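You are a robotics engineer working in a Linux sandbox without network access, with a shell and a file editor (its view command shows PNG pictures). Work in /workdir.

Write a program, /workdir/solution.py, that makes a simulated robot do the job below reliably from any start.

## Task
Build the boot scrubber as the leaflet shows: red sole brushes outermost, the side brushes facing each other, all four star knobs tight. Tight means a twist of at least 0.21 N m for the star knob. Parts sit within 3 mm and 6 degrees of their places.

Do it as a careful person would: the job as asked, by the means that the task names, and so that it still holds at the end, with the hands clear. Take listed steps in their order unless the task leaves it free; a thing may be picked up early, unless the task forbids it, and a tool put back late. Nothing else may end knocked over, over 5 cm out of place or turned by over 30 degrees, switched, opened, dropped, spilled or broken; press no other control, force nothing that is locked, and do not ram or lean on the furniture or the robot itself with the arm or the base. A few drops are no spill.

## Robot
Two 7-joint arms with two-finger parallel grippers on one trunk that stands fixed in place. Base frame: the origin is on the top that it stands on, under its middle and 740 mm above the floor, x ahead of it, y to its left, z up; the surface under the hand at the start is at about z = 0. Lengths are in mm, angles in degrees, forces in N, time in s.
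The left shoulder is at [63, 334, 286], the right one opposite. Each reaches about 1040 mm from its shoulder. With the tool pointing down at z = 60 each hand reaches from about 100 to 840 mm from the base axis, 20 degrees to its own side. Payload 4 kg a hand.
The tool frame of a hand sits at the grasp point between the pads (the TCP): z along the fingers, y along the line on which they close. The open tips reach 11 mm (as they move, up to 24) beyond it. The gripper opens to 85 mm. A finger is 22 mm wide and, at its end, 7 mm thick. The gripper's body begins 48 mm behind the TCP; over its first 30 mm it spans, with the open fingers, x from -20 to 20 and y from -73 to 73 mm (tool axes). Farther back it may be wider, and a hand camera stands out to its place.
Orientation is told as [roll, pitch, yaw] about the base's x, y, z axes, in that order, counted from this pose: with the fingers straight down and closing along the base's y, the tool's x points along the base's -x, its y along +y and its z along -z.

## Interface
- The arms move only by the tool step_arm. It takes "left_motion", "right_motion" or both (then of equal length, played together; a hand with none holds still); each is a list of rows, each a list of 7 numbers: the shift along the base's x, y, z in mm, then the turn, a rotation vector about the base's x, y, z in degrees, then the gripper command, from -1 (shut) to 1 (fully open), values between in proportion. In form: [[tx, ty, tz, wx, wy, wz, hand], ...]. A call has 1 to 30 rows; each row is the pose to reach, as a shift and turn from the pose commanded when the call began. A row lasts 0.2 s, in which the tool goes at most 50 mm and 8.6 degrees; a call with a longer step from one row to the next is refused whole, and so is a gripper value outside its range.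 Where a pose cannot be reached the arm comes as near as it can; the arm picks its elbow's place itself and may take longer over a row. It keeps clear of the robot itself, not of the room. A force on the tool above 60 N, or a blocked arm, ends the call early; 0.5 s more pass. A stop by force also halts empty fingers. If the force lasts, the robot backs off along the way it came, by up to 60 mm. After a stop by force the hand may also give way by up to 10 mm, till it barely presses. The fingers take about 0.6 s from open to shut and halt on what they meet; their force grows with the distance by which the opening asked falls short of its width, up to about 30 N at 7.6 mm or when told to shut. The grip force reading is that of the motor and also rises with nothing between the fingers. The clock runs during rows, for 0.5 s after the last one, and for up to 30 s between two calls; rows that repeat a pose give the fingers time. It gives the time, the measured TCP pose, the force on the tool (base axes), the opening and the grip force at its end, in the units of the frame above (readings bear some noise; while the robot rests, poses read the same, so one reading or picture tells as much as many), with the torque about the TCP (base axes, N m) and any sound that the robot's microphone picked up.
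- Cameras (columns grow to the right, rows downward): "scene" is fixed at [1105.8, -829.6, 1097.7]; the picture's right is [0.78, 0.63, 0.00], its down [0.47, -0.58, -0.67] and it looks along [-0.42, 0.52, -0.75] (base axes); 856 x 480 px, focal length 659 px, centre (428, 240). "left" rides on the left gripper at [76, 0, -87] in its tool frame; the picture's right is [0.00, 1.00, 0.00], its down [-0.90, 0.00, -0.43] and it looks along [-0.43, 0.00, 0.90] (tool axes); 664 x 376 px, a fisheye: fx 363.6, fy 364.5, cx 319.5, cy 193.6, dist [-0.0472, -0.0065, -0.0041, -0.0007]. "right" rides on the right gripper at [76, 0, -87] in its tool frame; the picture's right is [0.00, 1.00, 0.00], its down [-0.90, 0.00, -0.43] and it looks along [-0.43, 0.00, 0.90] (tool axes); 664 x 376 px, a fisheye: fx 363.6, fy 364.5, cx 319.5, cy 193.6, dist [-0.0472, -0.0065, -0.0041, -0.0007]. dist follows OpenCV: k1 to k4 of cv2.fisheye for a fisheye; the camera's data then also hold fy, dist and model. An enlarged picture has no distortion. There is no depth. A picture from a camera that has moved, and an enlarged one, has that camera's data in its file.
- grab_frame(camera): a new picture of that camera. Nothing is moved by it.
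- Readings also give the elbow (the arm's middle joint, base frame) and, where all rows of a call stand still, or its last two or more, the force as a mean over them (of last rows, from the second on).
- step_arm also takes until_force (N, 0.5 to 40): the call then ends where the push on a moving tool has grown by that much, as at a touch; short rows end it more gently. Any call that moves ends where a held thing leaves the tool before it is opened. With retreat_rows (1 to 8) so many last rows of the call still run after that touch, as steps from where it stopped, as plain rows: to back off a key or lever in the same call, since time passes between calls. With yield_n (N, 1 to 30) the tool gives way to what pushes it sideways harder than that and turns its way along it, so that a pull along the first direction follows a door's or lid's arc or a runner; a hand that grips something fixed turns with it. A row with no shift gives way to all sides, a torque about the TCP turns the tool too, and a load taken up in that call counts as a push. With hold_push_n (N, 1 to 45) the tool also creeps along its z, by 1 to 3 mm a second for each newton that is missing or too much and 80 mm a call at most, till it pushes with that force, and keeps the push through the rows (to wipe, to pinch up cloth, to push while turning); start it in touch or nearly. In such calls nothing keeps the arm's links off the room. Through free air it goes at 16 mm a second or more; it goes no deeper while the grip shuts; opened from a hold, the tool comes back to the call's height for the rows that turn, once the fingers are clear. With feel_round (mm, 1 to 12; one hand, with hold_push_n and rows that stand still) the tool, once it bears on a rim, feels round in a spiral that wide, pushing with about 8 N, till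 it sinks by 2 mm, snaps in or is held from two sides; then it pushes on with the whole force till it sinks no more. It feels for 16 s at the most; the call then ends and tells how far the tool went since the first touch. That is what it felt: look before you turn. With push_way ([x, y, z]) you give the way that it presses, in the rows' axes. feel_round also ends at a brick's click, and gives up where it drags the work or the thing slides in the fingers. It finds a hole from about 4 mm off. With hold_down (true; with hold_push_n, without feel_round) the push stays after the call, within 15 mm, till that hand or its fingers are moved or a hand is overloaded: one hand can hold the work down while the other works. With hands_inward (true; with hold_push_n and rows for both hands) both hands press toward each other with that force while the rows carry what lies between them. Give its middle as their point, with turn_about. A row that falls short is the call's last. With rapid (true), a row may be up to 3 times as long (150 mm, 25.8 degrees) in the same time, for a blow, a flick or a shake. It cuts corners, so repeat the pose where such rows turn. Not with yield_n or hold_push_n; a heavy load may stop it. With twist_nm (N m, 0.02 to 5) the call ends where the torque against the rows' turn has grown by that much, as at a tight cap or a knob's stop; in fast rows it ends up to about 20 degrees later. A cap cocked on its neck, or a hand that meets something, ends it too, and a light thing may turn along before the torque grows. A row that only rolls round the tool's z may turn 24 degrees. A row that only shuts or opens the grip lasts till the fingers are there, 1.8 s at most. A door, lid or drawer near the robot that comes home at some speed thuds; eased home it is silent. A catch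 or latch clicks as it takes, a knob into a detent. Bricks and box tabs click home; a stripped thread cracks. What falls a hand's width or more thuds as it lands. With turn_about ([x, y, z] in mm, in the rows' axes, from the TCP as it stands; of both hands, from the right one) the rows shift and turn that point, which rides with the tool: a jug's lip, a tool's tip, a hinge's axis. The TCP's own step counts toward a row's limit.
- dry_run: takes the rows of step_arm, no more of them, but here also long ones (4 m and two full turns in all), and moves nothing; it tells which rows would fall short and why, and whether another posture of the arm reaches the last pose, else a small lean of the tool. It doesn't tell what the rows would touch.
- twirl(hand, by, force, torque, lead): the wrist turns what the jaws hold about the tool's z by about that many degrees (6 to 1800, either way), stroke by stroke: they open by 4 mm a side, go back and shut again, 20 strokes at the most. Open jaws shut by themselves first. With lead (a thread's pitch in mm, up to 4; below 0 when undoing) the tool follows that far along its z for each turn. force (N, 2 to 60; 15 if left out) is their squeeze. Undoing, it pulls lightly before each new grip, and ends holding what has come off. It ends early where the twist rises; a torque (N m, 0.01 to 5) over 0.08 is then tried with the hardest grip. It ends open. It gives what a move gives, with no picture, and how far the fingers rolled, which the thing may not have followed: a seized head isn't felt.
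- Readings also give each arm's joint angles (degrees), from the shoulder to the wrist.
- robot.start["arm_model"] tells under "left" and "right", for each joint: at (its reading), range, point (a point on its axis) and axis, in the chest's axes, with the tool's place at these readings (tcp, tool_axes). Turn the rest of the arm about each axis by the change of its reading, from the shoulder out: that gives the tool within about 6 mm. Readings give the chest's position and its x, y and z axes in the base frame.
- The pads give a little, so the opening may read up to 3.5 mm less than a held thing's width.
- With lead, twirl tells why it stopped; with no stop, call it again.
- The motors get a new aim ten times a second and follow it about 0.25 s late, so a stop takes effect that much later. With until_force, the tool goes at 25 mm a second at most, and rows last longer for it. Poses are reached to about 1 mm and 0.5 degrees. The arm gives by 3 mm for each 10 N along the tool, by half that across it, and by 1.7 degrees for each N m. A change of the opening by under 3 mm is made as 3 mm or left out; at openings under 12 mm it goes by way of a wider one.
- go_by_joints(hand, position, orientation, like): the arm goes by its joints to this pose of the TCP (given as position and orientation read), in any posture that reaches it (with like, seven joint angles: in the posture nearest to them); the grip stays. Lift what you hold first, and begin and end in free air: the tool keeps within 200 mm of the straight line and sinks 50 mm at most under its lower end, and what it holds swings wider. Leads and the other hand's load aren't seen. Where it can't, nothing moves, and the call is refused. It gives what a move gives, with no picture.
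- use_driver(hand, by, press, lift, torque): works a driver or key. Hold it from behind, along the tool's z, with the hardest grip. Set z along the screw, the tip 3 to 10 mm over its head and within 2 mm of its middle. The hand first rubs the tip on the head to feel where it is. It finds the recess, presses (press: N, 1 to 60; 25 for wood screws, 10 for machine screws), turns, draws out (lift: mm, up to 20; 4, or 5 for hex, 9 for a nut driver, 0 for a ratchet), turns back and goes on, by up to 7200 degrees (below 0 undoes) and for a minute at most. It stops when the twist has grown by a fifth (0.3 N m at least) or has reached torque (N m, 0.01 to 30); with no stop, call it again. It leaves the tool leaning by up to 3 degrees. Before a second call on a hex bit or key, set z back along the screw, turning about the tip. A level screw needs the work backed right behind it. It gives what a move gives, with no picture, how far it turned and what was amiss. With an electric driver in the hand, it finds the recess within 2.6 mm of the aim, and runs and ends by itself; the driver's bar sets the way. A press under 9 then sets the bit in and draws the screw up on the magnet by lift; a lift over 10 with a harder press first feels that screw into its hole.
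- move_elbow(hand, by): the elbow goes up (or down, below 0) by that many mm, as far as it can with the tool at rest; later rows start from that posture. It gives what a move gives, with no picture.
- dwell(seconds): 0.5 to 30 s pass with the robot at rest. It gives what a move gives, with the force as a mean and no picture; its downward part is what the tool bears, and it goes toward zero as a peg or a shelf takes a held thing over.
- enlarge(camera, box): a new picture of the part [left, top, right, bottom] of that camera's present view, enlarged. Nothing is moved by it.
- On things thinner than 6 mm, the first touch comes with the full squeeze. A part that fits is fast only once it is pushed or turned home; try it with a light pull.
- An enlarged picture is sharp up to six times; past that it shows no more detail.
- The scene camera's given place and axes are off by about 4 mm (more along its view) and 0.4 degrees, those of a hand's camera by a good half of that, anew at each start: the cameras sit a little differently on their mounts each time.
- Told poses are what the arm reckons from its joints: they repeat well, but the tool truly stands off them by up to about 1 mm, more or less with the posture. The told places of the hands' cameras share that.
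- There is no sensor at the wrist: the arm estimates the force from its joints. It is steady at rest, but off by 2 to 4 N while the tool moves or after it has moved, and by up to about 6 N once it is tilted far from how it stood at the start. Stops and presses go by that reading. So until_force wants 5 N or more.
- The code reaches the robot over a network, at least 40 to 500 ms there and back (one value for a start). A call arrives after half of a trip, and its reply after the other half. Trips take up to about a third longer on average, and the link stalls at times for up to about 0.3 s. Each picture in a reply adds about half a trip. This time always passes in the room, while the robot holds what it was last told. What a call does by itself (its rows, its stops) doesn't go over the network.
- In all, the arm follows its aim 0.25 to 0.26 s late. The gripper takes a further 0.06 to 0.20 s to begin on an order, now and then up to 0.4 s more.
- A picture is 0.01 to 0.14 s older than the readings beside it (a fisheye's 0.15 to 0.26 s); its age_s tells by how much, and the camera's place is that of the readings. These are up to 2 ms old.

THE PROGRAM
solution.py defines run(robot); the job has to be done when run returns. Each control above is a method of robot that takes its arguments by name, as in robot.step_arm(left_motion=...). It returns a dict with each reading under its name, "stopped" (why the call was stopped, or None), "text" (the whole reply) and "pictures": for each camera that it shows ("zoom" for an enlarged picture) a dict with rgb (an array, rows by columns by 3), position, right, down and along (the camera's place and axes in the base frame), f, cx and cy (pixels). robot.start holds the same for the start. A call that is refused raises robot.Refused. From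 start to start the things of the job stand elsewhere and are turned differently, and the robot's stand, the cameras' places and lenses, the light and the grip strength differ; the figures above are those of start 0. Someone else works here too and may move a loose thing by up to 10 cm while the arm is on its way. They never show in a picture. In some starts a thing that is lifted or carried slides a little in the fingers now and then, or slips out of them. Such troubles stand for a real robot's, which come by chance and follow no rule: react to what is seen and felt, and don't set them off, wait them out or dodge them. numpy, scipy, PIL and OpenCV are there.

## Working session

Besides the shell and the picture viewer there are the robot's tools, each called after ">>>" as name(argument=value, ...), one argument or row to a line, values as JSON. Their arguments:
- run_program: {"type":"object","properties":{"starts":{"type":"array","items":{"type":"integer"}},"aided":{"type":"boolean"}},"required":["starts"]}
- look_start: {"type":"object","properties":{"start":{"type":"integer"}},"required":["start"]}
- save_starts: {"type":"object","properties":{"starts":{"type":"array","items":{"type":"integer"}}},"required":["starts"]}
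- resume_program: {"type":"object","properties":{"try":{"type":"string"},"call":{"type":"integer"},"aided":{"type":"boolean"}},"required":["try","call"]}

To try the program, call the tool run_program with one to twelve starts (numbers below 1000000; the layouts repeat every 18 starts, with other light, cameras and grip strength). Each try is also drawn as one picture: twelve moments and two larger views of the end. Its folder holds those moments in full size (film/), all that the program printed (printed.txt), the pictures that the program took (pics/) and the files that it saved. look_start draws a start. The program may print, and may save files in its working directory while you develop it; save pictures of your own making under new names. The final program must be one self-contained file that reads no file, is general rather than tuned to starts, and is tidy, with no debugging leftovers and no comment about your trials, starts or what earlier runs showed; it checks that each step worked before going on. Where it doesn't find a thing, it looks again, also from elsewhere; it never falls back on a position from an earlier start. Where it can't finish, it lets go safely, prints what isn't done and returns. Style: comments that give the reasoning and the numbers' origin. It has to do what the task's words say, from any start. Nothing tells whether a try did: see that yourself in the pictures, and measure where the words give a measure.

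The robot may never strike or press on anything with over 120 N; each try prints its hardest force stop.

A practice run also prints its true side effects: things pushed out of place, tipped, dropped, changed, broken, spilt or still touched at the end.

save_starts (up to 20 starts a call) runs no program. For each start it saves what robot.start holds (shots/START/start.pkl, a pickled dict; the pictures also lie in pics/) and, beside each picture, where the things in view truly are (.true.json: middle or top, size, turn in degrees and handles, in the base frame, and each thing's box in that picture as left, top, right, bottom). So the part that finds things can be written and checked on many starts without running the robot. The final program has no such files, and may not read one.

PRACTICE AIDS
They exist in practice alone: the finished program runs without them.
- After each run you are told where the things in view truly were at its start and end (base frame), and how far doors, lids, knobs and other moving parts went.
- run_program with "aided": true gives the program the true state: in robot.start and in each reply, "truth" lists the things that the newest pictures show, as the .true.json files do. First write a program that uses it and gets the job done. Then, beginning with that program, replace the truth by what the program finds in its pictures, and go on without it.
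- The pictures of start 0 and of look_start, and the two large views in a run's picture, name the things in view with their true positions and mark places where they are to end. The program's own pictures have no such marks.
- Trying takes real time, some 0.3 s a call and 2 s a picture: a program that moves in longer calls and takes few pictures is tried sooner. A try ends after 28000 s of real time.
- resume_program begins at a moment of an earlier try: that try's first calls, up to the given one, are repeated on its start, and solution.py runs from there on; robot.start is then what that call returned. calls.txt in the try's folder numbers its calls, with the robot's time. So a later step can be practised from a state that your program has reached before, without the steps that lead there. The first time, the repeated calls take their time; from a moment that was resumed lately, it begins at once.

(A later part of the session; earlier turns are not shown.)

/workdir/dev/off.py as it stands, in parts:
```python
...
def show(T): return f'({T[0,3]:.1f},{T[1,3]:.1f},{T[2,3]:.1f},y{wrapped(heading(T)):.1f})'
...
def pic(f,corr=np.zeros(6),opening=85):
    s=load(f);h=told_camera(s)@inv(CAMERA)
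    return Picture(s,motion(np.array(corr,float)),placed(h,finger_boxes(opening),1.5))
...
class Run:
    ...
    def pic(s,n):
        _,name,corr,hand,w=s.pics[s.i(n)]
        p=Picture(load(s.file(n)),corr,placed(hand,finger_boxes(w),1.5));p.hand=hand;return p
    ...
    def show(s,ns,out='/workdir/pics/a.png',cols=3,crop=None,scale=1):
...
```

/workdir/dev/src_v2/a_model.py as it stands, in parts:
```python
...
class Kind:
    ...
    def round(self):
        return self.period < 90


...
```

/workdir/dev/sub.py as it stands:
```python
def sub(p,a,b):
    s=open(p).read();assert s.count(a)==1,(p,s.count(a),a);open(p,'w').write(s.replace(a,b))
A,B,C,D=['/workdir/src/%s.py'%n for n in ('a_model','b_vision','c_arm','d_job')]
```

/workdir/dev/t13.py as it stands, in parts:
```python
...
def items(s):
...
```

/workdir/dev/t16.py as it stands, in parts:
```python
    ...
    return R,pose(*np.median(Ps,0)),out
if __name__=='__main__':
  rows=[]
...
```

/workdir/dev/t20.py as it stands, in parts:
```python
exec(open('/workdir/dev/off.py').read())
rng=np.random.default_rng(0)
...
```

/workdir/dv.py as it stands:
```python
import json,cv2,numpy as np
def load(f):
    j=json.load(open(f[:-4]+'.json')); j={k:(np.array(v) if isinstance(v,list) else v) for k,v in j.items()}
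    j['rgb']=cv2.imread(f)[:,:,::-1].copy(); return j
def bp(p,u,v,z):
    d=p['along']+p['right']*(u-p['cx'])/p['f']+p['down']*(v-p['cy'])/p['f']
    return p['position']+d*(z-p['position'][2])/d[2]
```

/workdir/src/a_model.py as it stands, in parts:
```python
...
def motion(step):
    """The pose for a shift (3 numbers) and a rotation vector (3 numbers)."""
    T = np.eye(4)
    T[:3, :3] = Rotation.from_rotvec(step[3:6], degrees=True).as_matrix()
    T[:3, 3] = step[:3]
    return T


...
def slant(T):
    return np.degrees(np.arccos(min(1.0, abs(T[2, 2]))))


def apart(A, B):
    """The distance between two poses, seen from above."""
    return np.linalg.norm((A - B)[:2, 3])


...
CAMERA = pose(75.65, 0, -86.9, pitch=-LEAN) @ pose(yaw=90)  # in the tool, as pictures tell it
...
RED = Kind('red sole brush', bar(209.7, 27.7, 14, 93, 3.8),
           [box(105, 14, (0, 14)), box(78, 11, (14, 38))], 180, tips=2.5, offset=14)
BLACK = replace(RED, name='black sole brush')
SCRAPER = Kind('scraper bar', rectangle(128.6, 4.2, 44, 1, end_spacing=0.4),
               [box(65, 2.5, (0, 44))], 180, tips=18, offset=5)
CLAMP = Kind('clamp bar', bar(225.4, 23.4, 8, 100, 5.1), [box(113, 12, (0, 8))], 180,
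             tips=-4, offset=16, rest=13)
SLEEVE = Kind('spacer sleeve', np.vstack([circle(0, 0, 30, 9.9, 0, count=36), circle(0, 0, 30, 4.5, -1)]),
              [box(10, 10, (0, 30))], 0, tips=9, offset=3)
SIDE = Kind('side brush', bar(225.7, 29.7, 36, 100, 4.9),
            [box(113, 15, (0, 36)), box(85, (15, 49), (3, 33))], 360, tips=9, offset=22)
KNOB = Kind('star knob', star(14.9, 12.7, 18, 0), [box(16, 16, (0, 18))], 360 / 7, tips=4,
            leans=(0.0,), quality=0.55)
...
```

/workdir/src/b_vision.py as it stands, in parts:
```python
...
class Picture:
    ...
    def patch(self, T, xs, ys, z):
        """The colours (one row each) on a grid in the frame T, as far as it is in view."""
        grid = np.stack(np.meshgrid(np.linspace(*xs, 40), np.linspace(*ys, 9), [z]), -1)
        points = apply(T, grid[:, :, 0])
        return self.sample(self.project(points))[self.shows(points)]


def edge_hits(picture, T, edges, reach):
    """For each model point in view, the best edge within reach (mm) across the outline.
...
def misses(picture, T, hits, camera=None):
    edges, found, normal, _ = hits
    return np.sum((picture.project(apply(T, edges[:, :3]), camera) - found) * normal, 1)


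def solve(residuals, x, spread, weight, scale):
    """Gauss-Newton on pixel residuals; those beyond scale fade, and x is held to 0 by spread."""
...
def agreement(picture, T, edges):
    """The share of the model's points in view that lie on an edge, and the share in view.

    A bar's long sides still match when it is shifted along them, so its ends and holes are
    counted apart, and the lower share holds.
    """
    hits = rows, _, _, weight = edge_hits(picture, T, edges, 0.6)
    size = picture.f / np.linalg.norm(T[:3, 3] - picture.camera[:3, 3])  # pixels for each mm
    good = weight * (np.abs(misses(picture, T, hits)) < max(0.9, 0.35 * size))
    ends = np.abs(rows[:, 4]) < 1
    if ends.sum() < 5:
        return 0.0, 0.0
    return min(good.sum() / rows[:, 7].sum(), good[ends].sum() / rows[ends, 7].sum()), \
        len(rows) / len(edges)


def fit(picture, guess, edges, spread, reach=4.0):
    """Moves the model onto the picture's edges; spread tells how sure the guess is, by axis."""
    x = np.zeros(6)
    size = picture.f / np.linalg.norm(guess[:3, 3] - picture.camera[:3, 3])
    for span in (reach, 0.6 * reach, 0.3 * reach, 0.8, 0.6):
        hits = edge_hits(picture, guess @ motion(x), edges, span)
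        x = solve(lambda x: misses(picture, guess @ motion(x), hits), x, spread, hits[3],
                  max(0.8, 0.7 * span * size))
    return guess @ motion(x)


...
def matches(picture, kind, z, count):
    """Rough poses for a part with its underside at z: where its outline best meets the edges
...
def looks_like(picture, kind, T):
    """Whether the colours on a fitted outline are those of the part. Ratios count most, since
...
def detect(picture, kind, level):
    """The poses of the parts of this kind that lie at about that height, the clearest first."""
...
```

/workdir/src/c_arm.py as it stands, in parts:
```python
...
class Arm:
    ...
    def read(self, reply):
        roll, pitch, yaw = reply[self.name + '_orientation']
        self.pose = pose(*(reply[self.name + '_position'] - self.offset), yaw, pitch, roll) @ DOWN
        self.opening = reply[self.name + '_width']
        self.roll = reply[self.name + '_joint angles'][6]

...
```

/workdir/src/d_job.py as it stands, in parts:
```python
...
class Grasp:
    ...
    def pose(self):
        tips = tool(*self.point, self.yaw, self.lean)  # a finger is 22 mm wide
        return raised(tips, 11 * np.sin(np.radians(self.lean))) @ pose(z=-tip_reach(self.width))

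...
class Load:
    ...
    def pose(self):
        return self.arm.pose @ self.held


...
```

View /workdir/pics/a.png

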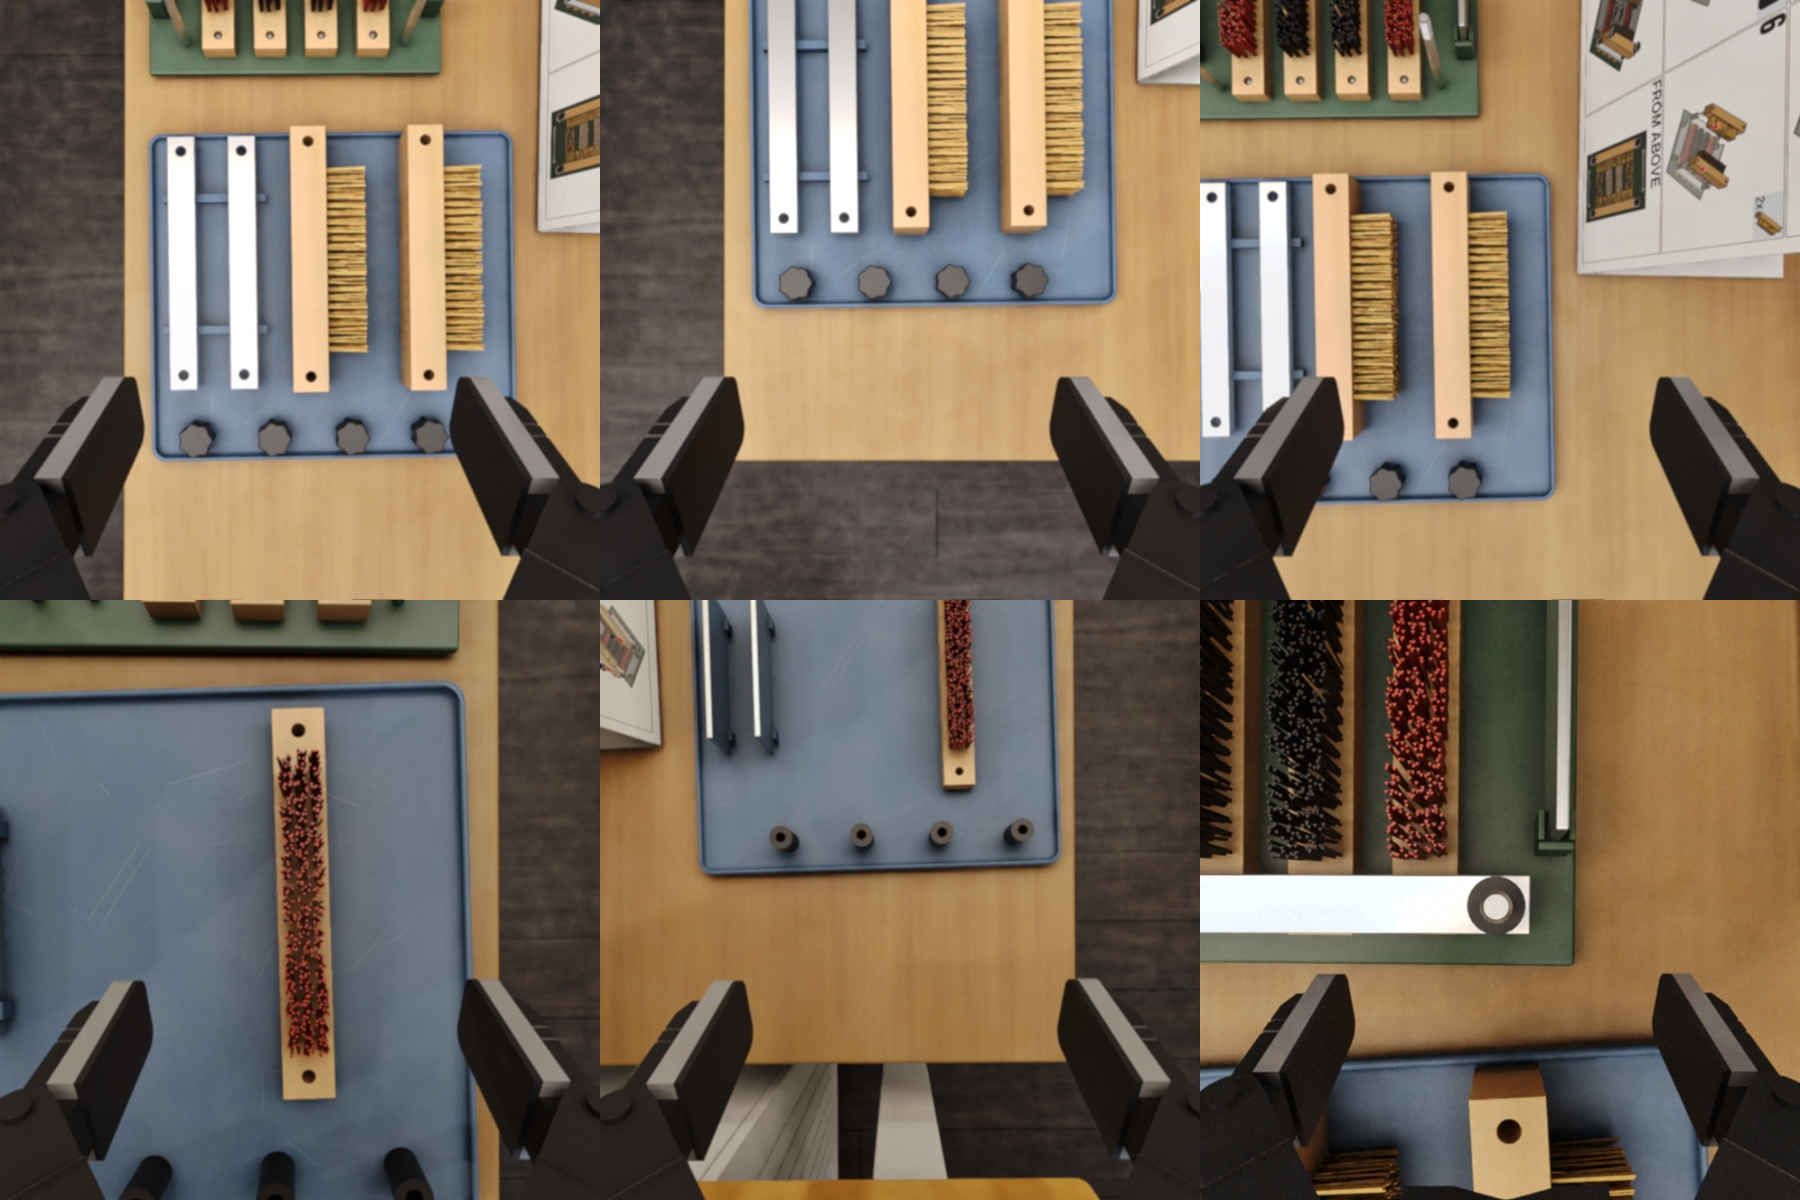

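```bash
cd /workdir && cat > dev/t21.py <<'E'
exec(open('/workdir/dev/off.py').read())
def why(picture,kind,level,n=4):
    spread = (10, 10, 2, 0.1, 0.1, 10) if kind.round else (10, 10, 8, 0.1, 0.1 if kind is SCRAPER else 3, 5)
    for guess in matches(picture, kind, level, n):
        T = fit(picture, guess, kind.edges, spread, 2.0 if kind.round else 4.0)
        hx,hy=0.6*kind.boxes[0][1,:2]
        c=picture.patch(T,(-hx,hx),(-hy,hy),kind.top)
        extra=''
        if kind in (RED,BLACK): extra=[np.mean(picture.patch(T,(-60,60),(-7,7),28),0).round(),np.median(picture.patch(T,(80,87),(-10,10),14),0),np.median(picture.patch(T,(-87,-80),(-10,10),14),0)]
        print('  ',show(guess),show(T),'s%.1f'%slant(T),np.round(agreement(picture,T,kind.edges),2),looks_like(picture,kind,T),np.median(c,0),extra)
if __name__=='__main__':
  for run,k,ns in (('016_start21',CLAMP,(181,195)),('016_start31',RED,(133,143,145,195))):
    r=Run(run)
    for n in ns:
        print(run,n);why(r.pic(n),k,k.rest,3)
E
python3 dev/t21.py 2>&1 | grep -v Warn | cut -c1-250; grep -E "pic(13[0-9]|14[0-9]|19[0-9])" runs/016_start31/log.txt | grep -E "loose|inspect|sits" | sed 's/  */ /g' | cut -c1-200 | head -20
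```

```text
  return _methods._mean(a, axis=axis, dtype=dtype,
  ret = um.true_divide(
016_start21 181
   (615.1,335.8,13.0,y91.3) (614.9,334.8,17.4,y91.6) s4.1 [0.66 1.  ] True [254.75 254.76 254.74] 
   (669.1,337.3,13.0,y91.3) (668.2,335.9,17.2,y92.1) s3.9 [0.64 1.  ] True [254.57 254.54 254.75] 
   (669.1,394.3,13.0,y89.4) (665.6,391.1,23.2,y90.9) s0.8 [0.17 1.  ] True [253.74 253.44 254.6 ] 
016_start21 195
   (667.6,338.2,13.0,y91.3) (668.2,338.2,12.5,y91.1) s0.0 [0.69 0.66] True [243.16 243.13 245.84] 
   (615.1,336.7,13.0,y91.3) (610.1,339.2,21.8,y91.6) s1.0 [0.72 0.68] True [241.87 241.56 244.29] 
   (468.1,338.2,13.0,y97.0) (467.4,338.5,20.5,y96.9) s1.0 [0.17 1.  ] False [236.82 198.66 159.13] 
016_start31 133
   (614.9,-315.2,5.0,y92.1) (614.6,-315.0,5.5,y91.5) s0.3 [0.98 1.  ] True [83.09 42.11 27.3 ] [array([86., 42., 30.], dtype=float32), array([200.52, 169.96, 127.41], dtype=float32), array([165.15, 125.72,  77.21], dtype=float32)]
   (520.4,-222.2,5.0,y0.0) (520.7,-226.2,14.9,y0.8) s0.5 [0.37 0.68] False [109.55 121.31 134.33] [array([103., 115., 127.], dtype=float32), array([208.19, 175.23, 132.75], dtype=float32), array([nan, nan, nan], dtype=float32)]
   (613.4,-183.2,5.0,y178.0) (614.6,-184.8,8.5,y179.3) s2.3 [0.22 1.  ] False [107.19  93.48  61.69] [array([72., 75., 59.], dtype=float32), array([103.71, 109.52,  79.53], dtype=float32), array([163.45, 130.77,  88.41], dtype=float32)]
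016_start31 143
   (614.3,-315.3,5.0,y92.1) (613.2,-318.2,16.1,y91.6) s0.2 [0.81 0.65] True [87.73 40.59 30.45] [array([83., 37., 29.], dtype=float32), array([nan, nan, nan], dtype=float32), array([192.97, 159.89, 112.77], dtype=float32)]
   (617.3,-388.8,5.0,y92.1) (615.9,-389.6,10.2,y91.8) s1.4 [0.45 1.  ] False [103.23  61.76  46.41] [array([109.,  76.,  61.], dtype=float32), array([91.26, 45.31, 34.18], dtype=float32), array([106.86, 116.57, 127.23], dtype=float32)]
   (530.3,-378.3,5.0,y161.7) (529.2,-378.0,3.7,y162.2) s0.7 [0.15 1.  ] False [115.  126.6 139.1] [array([114., 125., 137.], dtype=float32), array([63.7 , 71.46, 80.34], dtype=float32), array([204.32, 171.73, 125.74], dtype=float32)]
016_start31 145
   (613.9,-315.2,5.0,y92.1) (614.5,-315.0,5.7,y91.5) s0.3 [0.97 1.  ] True [79.46 40.25 25.93] [array([82., 40., 28.], dtype=float32), array([192.35, 162.99, 122.34], dtype=float32), array([157.6 , 120.59,  73.71], dtype=float32)]
   (613.9,-183.2,5.0,y178.0) (615.2,-184.3,7.5,y179.4) s2.6 [0.2 1. ] False [102.57  91.76  59.45] [array([68., 70., 55.], dtype=float32), array([ 96.86, 103.25,  76.76], dtype=float32), array([156.93, 125.54,  84.58], dtype=float32)]
   (520.9,-222.2,5.0,y0.0) (520.6,-225.9,15.1,y0.8) s0.8 [0.35 0.68] False [104.31 115.66 128.28] [array([ 98., 109., 121.], dtype=float32), array([199.61, 167.91, 126.82], dtype=float32), array([nan, nan, nan], dtype=float32)]
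016_start31 195
   (614.8,-316.0,5.0,y92.1) (614.4,-315.1,5.6,y91.5) s0.4 [1. 1.] True [82.38 41.49 27.05] [array([84., 41., 29.], dtype=float32), array([199.02, 168.44, 126.37], dtype=float32), array([163.34, 124.54,  76.11], dtype=float32)]
   (613.3,-184.0,5.0,y178.0) (613.9,-185.5,9.2,y179.1) s1.8 [0.2 1. ] False [106.25  95.89  62.96] [array([70., 72., 56.], dtype=float32), array([100.39, 106.24,  80.43], dtype=float32), array([161.48, 128.88,  87.09], dtype=float32)]
   (520.3,-221.5,5.0,y0.0) (520.7,-224.4,11.4,y0.9) s0.2 [0.36 0.68] False [107.9  119.51 132.37] [array([101., 112., 125.], dtype=float32), array([204.85, 172.71, 130.44], dtype=float32), array([nan, nan, nan], dtype=float32)]
 sits [black sole brush#2] -> True pic131 [[ 1.02 0.16 -0.18 0. 0. 0.02] 0.94]
 inspect [red sole brush <613.6 -318.1 13.0 r-0.0 p0.6 y91.6>] -> None pic133 
 loose [pic135 scraper bar 5.00] -> [<443.5 -323.0 6.2 r0.0 p0.0 y91.6> <404.1 -324.1 7.2 r0.0 p0.0 y91.5>] pic135 
 loose [pic135 spacer sleeve 5.00] -> [<460.0 -469.2 5.0 r0.0 p0.0 y2.6> <530.0 -467.3 5.0 r0.0 p0.0 y-0.0> <599.6 -465.4 5.0 r0.0 p0.0 y2.8> <669.5 -463.5 5.0 r0.0 p0.0 y2.5>] pic135 
 loose [pic138 star knob 5.00] -> [<585.9 393.1 5.0 r0.0 p0.0 y27.8> <655.6 397.1 5.0 r0.0 p0.0 y28.2> <516.1 389.4 5.0 r0.0 p0.0 y27.6>] pic138 
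 loose [pic138 side brush 5.00] -> [<462.2 228.7 5.7 r0.0 p-1.2 y92.8> <561.7 234.3 6.3 r0.0 p-1.7 y93.1>] pic138 
 loose [pic138 clamp bar 13] -> [<673.5 239.4 16.0 r-0.0 p-2.7 y93.8> <620.1 236.4 15.9 r-0.0 p-2.7 y93.4>] pic138 
 loose [pic143 red sole brush 5.00] -> [<613.2 -318.2 16.1 r-0.0 p-0.2 y91.6>] pic143 
 loose [pic143 scraper bar 5.00] -> [<405.2 -325.9 10.2 r0.0 p0.0 y91.6> <444.5 -324.5 9.4 r0.0 p0.0 y91.5>] pic143 
 loose [pic143 spacer sleeve 5.00] -> [<529.9 -467.5 5.0 r0.0 p0.0 y-0.0> <599.8 -465.6 5.0 r0.0 p0.0 y-0.0> <669.7 -463.7 5.0 r0.0 p0.0 y-0.0> <460.0 -469.2 5.0 r0.0 p0.0 y-0.0>] pic143 
 loose [pic143 red sole brush 20.00] -> [<612.5 -318.8 21.5 r0.0 p-1.4 y91.7>] pic143 
 loose [pic143 red sole brush 33.00] -> [<612.0 -319.7 25.3 r0.0 p-1.7 y91.7>] pic143 
 inspect [red sole brush <613.2 -318.2 16.1 r-0.0 p-0.2 y91.6>] -> None pic145 
 loose [pic148 star knob 5.00] -> [<516.5 389.9 5.0 r0.0 p0.0 y27.6> <655.4 397.3 5.0 r0.0 p0.0 y27.5> <445.7 385.2 5.0 r0.0 p0.0 y29.7> <587.0 392.4 5.0 r0.0 p0.0 y28.0>] pic148 
 loose [pic148 side brush 5.00] -> [<463.0 229.4 7.3 r0.0 p-0.1 y93.1> <562.3 235.6 10.6 r0.0 p-0.2 y93.1>] pic148 
 loose [pic148 clamp bar 13] -> [<672.3 242.0 21.7 r-0.0 p0.2 y93.0> <619.6 239.3 21.7 r-0.0 p0.0 y93.1>] pic148 
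 sits [red sole brush#3] -> False pic191 [[-0.17 0.48 -2.08 -0. 0. -0.11] 0.05]
 loose [pic193 red sole brush 5.00] -> [<614.7 -317.0 13.2 r-0.0 p3.9 y91.0>] pic193 
 loose [pic193 scraper bar 5.00] -> [<405.1 -325.4 7.4 r0.0 p0.0 y91.6> <444.7 -324.2 6.9 r0.0 p0.0 y91.5>] pic193 
 loose [pic193 spacer sleeve 5.00] -> [<530.8 -468.8 5.0 r0.0 p0.0 y0.1> <461.0 -470.6 5.0 r0.0 p0.0 y0.0> <600.7 -466.8 5.0 r0.0 p0.0 y0.0> <670.7 -465.0 5.0 r0.0 p0.0 y0.2>] pic193 
```

```bash
cd /workdir && for r in runs/012_* runs/015_* runs/016_*; do echo "$r: $(grep -E 'left the tool|slipped|has slid' $r/printed.txt | sed -e 's/the commanded.*//; s/(stopped in row.*the held thing/ /; s/the [a-z]* hand ended [0-9]* mm short//' | tr '\n' ';' | cut -c1-260)"; done; python3 - <<'E'
import pickle
s=pickle.load(open('/workdir/shots/2/start.pkl','rb'))
m=s['arm_model']['right']
import numpy as np
print({k:(v if k!='joints' else [(j['at'],j['range'],j['point']) for j in v]) for k,v in m.items()})
E
grep -h -A1 "hold_push_n" runs/016_start{18,25,27,35}/log.txt | grep -v '^--' | awk '{for(i=1;i<=NF;i++) if($i ~ /^</){printf "%s ", $(i+2)}; if($0 ~ /until_force/) print ($0 ~ /stopped/ ? "S":"-")}' | tr '\n' ';'
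```

```text
runs/012_start0: 4: the scraper bar has slid in the fingers;4: the scraper bar has slid in the fingers;4: the scraper bar has slid in the fingers;4: the scraper bar has slid in the fingers;4: the scraper bar has slid in the fingers;4: the scraper bar has slid in the fingers;
runs/012_start2: 5: the scraper bar has slid in the fingers;5: the scraper bar has slid in the fingers;5: the scraper bar has slid in the fingers;5: the scraper bar has slid in the fingers;5: the scraper bar has slid in the fingers;5: the scraper bar has slid in the fingers;
runs/012_start3: 
runs/012_start4: 13: the side brush has slid in the fingers;
runs/012_start5: 
runs/012_start6: 5: the scraper bar has slid in the fingers;5: the scraper bar has slid in the fingers;5: the scraper bar has slid in the fingers;5: the scraper bar has slid in the fingers;7: the clamp bar has slid in the fingers;13: the side brush has slid in the fingers;
runs/012_start7: 2: the black sole brush has slipped from the fingers;12:    left the tool; ;
runs/012_start8: 4: the scraper bar has slid in the fingers;4: the scraper bar has slid in the fingers;
runs/015_start10: 4: the scraper bar has slid in the fingers;
runs/015_start17: 7:    left the tool; ;
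runs/016_start18: 17:    left the tool; ;17:    left the tool; ;17:    left the tool; ;
runs/016_start20: 3:    left the tool; ;4:    left the tool; ;
runs/016_start21: 
runs/016_start23: 
runs/016_start25: 12:    left the tool; ;17:    left the tool; ;Stopped:    left the tool; ;
runs/016_start27: 17:    left the tool; ;
runs/016_start31: 17: the star knob has slid in the fingers;
runs/016_start35: 3: the red sole brush has slipped from the fingers;
{'at': [-34.71, 19.69, -74.46, 84.4, 18.94, 90.07, 141.18], 'range': [[-175.0, 175.0], [-126.0, 126.0], [-175.0, 175.0], [2.0, 145.0], [-175.0, 175.0], [-117.0, 117.0], [-175.0, 175.0]], 'point': [[60.0, -330.0, -128.3], [56.9, -334.4, 0.0], [111.6, -380.0, 198.1], [166.1, -415.7, 398.3], [324.7, -280.4, 400.8], [407.2, -213.9, 401.0], [407.2, -213.7, 233.5]], 'axis': [[0.0, 0.0, 1.0], [0.5694, 0.8221, 0.0], [-0.277, 0.1918, -0.9415], [-0.5931, 0.7368, 0.3246], [-0.7794, -0.6265, -0.0021], [-0.6265, 0.7794, 0.0], [-0.0008, -0.0006, 1.0]], 'slides': [False, False, False, False, False, False, False], 'tcp': [407.3, -213.6, 91.5], 'tool_axes': [[-1.0, 0.0004, -0.0008], [0.0004, 1.0, 0.0006], [0.0008, 0.0006, -1.0]]}
130.5 130.5 -;130.1 130.1 S;130.6 130.7 -;130.5 130.7 -;130.8 130.9 -;130.0 130.1 -;130.1 130.2 -;130.4 130.5 -;130.5 130.6 -;130.6 130.6 -;130.2 130.2 -;130.4 130.5 -;132.7 138.3 -;131.1 131.2 -;130.7 130.8 -;130.7 130.7 -;131.1 131.2 -;
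```

```bash
cd /workdir && cp -r src src_016 && python3 - <<'E'
exec(open('/workdir/dev/sub.py').read())
sub(B,'''    hits = rows, _, _, weight = edge_hits(picture, T, edges, 0.6)
    size = picture.f / np.linalg.norm(T[:3, 3] - picture.camera[:3, 3])  # pixels for each mm
    good = weight * (np.abs(misses(picture, T, hits)) < max(0.9, 0.35 * size))
    ends = np.abs(rows[:, 4]) < 1
    if ends.sum() < 5:
        return 0.0, 0.0
''','''    hits = rows, _, _, weight = edge_hits(picture, T, edges, 0.6)
    ends = np.abs(rows[:, 4]) < 1
    if ends.sum() < 5:
        return 0.0, 0.0
    size = picture.f / np.linalg.norm(T[:3, 3] - picture.camera[:3, 3])  # pixels for each mm
    miss, sign = misses(picture, T, hits), rows[:, 6]
    glare = np.clip(weight @ (miss * sign) / (weight @ sign ** 2 + 1), -1, 1)
    good = weight * (np.abs(miss - glare * sign) < max(0.9, 0.35 * size))
''')
sub(B,'''    """Moves the model onto the picture's edges; spread tells how sure the guess is, by axis."""
    x = np.zeros(6)
''','''    """Moves the model onto the picture's edges; spread tells how sure the guess is, by axis.
    The seventh unknown is the glare, by which all that is bright grows, up to about a pixel."""
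    x = np.zeros(7)
''')
sub(B,'''        x = solve(lambda x: misses(picture, guess @ motion(x), hits), x, spread, hits[3],
                  max(0.8, 0.7 * span * size))''','''        x = solve(lambda x: misses(picture, guess @ motion(x), hits) + x[6] * hits[0][:, 6], x,
                  (*spread, 0.3), hits[3], max(0.8, 0.7 * span * size))''')
E
cat > dev/t22.py <<'E'
# regression: far looks and close looks, old vs new vision
import sys,re,warnings;warnings.simplefilter('ignore')
exec(open('/workdir/dev/off.py').read().replace('/workdir/src/',f'/workdir/{sys.argv[1]}/'))
from multiprocessing import Pool
KS={k.name:k for k in (RED,BLACK,SCRAPER,CLAMP,SLEEVE,SIDE,KNOB)}
def one(run):
    R=Run(run);out=[]
    L=open(R.d+'/log.txt').read()
    seen=set()
    for m in re.finditer(r'inspect \[(.*?) <(\S+) (\S+) (\S+) .*?\] -> (.*?) pic(\d+)',L):
        k=KS[m[1]];n=int(m[6])
        if k.round or float(m[4])>20: continue
        key=(k.name,round(float(m[2])/20),round(float(m[3])/20))
        if key in seen: continue
        seen.add(key)
        p=R.pic(n);P=pose(float(m[2]),float(m[3]))
        F=[T for T in detect(p,k,k.rest) if apart(T,P)<15]
        out.append(('near',run,n,k.name,*( (F[0][2,3]-k.rest,slant(F[0]),agreement(p,F[0],k.edges)[0]) if F else (99,99,0))))
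    far=[q for q in R.pics if abs((q[3]@CAMERA)[2,3]-420)<3]
    for side,ks in (('right',(RED,BLACK,SCRAPER)),('left',(CLAMP,SIDE))):
        q=[q for q in far if q[1]==side][:1]
        for k in ks:
            if q:
                p=R.pic(q[0][0]);F=detect(p,k,k.rest)
                for T in F: out.append(('far',run,q[0][0],k.name,T[2,3]-k.rest,slant(T),agreement(p,T,k.edges)[0]))
                if len(F)<2: out.append(('far',run,q[0][0],k.name,99,99,len(F)))
    return out
runs=[os.path.basename(d) for d in sorted(glob.glob('/workdir/runs/01[2356]_*'))]
with Pool(8) as P: out=sum(P.map(one,runs),[])
for w in ('near','far'):
    for k in KS:
        a=np.array([o[4:] for o in out if o[0]==w and o[3]==k])
        if len(a):
            g=a[a[:,0]<90]
            print(w,k,len(g),'dz mean %.1f sd %.1f max %.1f'%(g[:,0].mean(),g[:,0].std(),np.abs(g[:,0]).max()),'slant max %.1f'%g[:,1].max(),'q min %.2f p10 %.2f'%(g[:,2].min(),np.percentile(g[:,2],10)),'MISS',[(o[1][1:],o[2]) for o in out if o[0]==w and o[3]==k and o[4]>90])
E
nproc; export OMP_NUM_THREADS=1 OPENBLAS_NUM_THREADS=1; time python3 dev/t22.py src_016; python3 dev/t22.py src
```

```text
2
near red sole brush 22 dz mean -0.3 sd 0.4 max 1.0 slant max 0.4 q min 0.98 p10 0.99 MISS []
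near black sole brush 21 dz mean -0.3 sd 0.3 max 0.7 slant max 0.4 q min 1.00 p10 1.00 MISS []
near scraper bar 20 dz mean -0.3 sd 0.4 max 0.7 slant max 0.0 q min 0.89 p10 1.00 MISS [('16_start20', 224), ('16_start20', 249)]
near clamp bar 17 dz mean -0.3 sd 0.2 max 0.6 slant max 0.5 q min 0.81 p10 0.89 MISS []
near side brush 19 dz mean -0.2 sd 0.8 max 3.3 slant max 1.8 q min 1.00 p10 1.00 MISS []
far red sole brush 48 dz mean 2.0 sd 1.3 max 5.6 slant max 3.1 q min 0.73 p10 0.74 MISS []
far black sole brush 48 dz mean 1.4 sd 1.2 max 5.1 slant max 2.9 q min 0.73 p10 0.78 MISS []
far scraper bar 48 dz mean 0.9 sd 0.8 max 2.3 slant max 0.0 q min 0.75 p10 1.00 MISS []
far clamp bar 36 dz mean 2.2 sd 1.4 max 5.9 slant max 4.1 q min 0.71 p10 0.74 MISS [('12_start4', 158), ('13_start4', 71), ('16_start21', 181)]
far side brush 40 dz mean 0.8 sd 0.8 max 3.2 slant max 2.8 q min 0.73 p10 0.97 MISS []
near red sole brush 22 dz mean -0.5 sd 0.3 max 1.0 slant max 0.4 q min 1.00 p10 1.00 MISS []
near black sole brush 21 dz mean -0.5 sd 0.2 max 0.8 slant max 0.5 q min 1.00 p10 1.00 MISS []
near scraper bar 20 dz mean -0.5 sd 0.3 max 1.0 slant max 0.0 q min 1.00 p10 1.00 MISS [('16_start20', 224), ('16_start20', 249)]
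near clamp bar 17 dz mean -0.6 sd 0.2 max 0.8 slant max 0.5 q min 1.00 p10 1.00 MISS []
near side brush 19 dz mean -0.3 sd 0.8 max 3.1 slant max 1.8 q min 1.00 p10 1.00 MISS []
far red sole brush 48 dz mean -0.5 sd 0.6 max 1.7 slant max 0.6 q min 0.87 p10 0.88 MISS []
far black sole brush 48 dz mean -0.6 sd 0.5 max 2.2 slant max 0.7 q min 0.85 p10 0.88 MISS []
far scraper bar 48 dz mean 0.0 sd 0.8 max 2.0 slant max 0.0 q min 1.00 p10 1.00 MISS []
far clamp bar 40 dz mean -1.1 sd 0.5 max 2.4 slant max 0.8 q min 1.00 p10 1.00 MISS []
far side brush 40 dz mean -0.9 sd 0.5 max 2.0 slant max 0.9 q min 1.00 p10 1.00 MISS []
real	1m6.664s
user	2m4.836s
sys	0m4.274s
```

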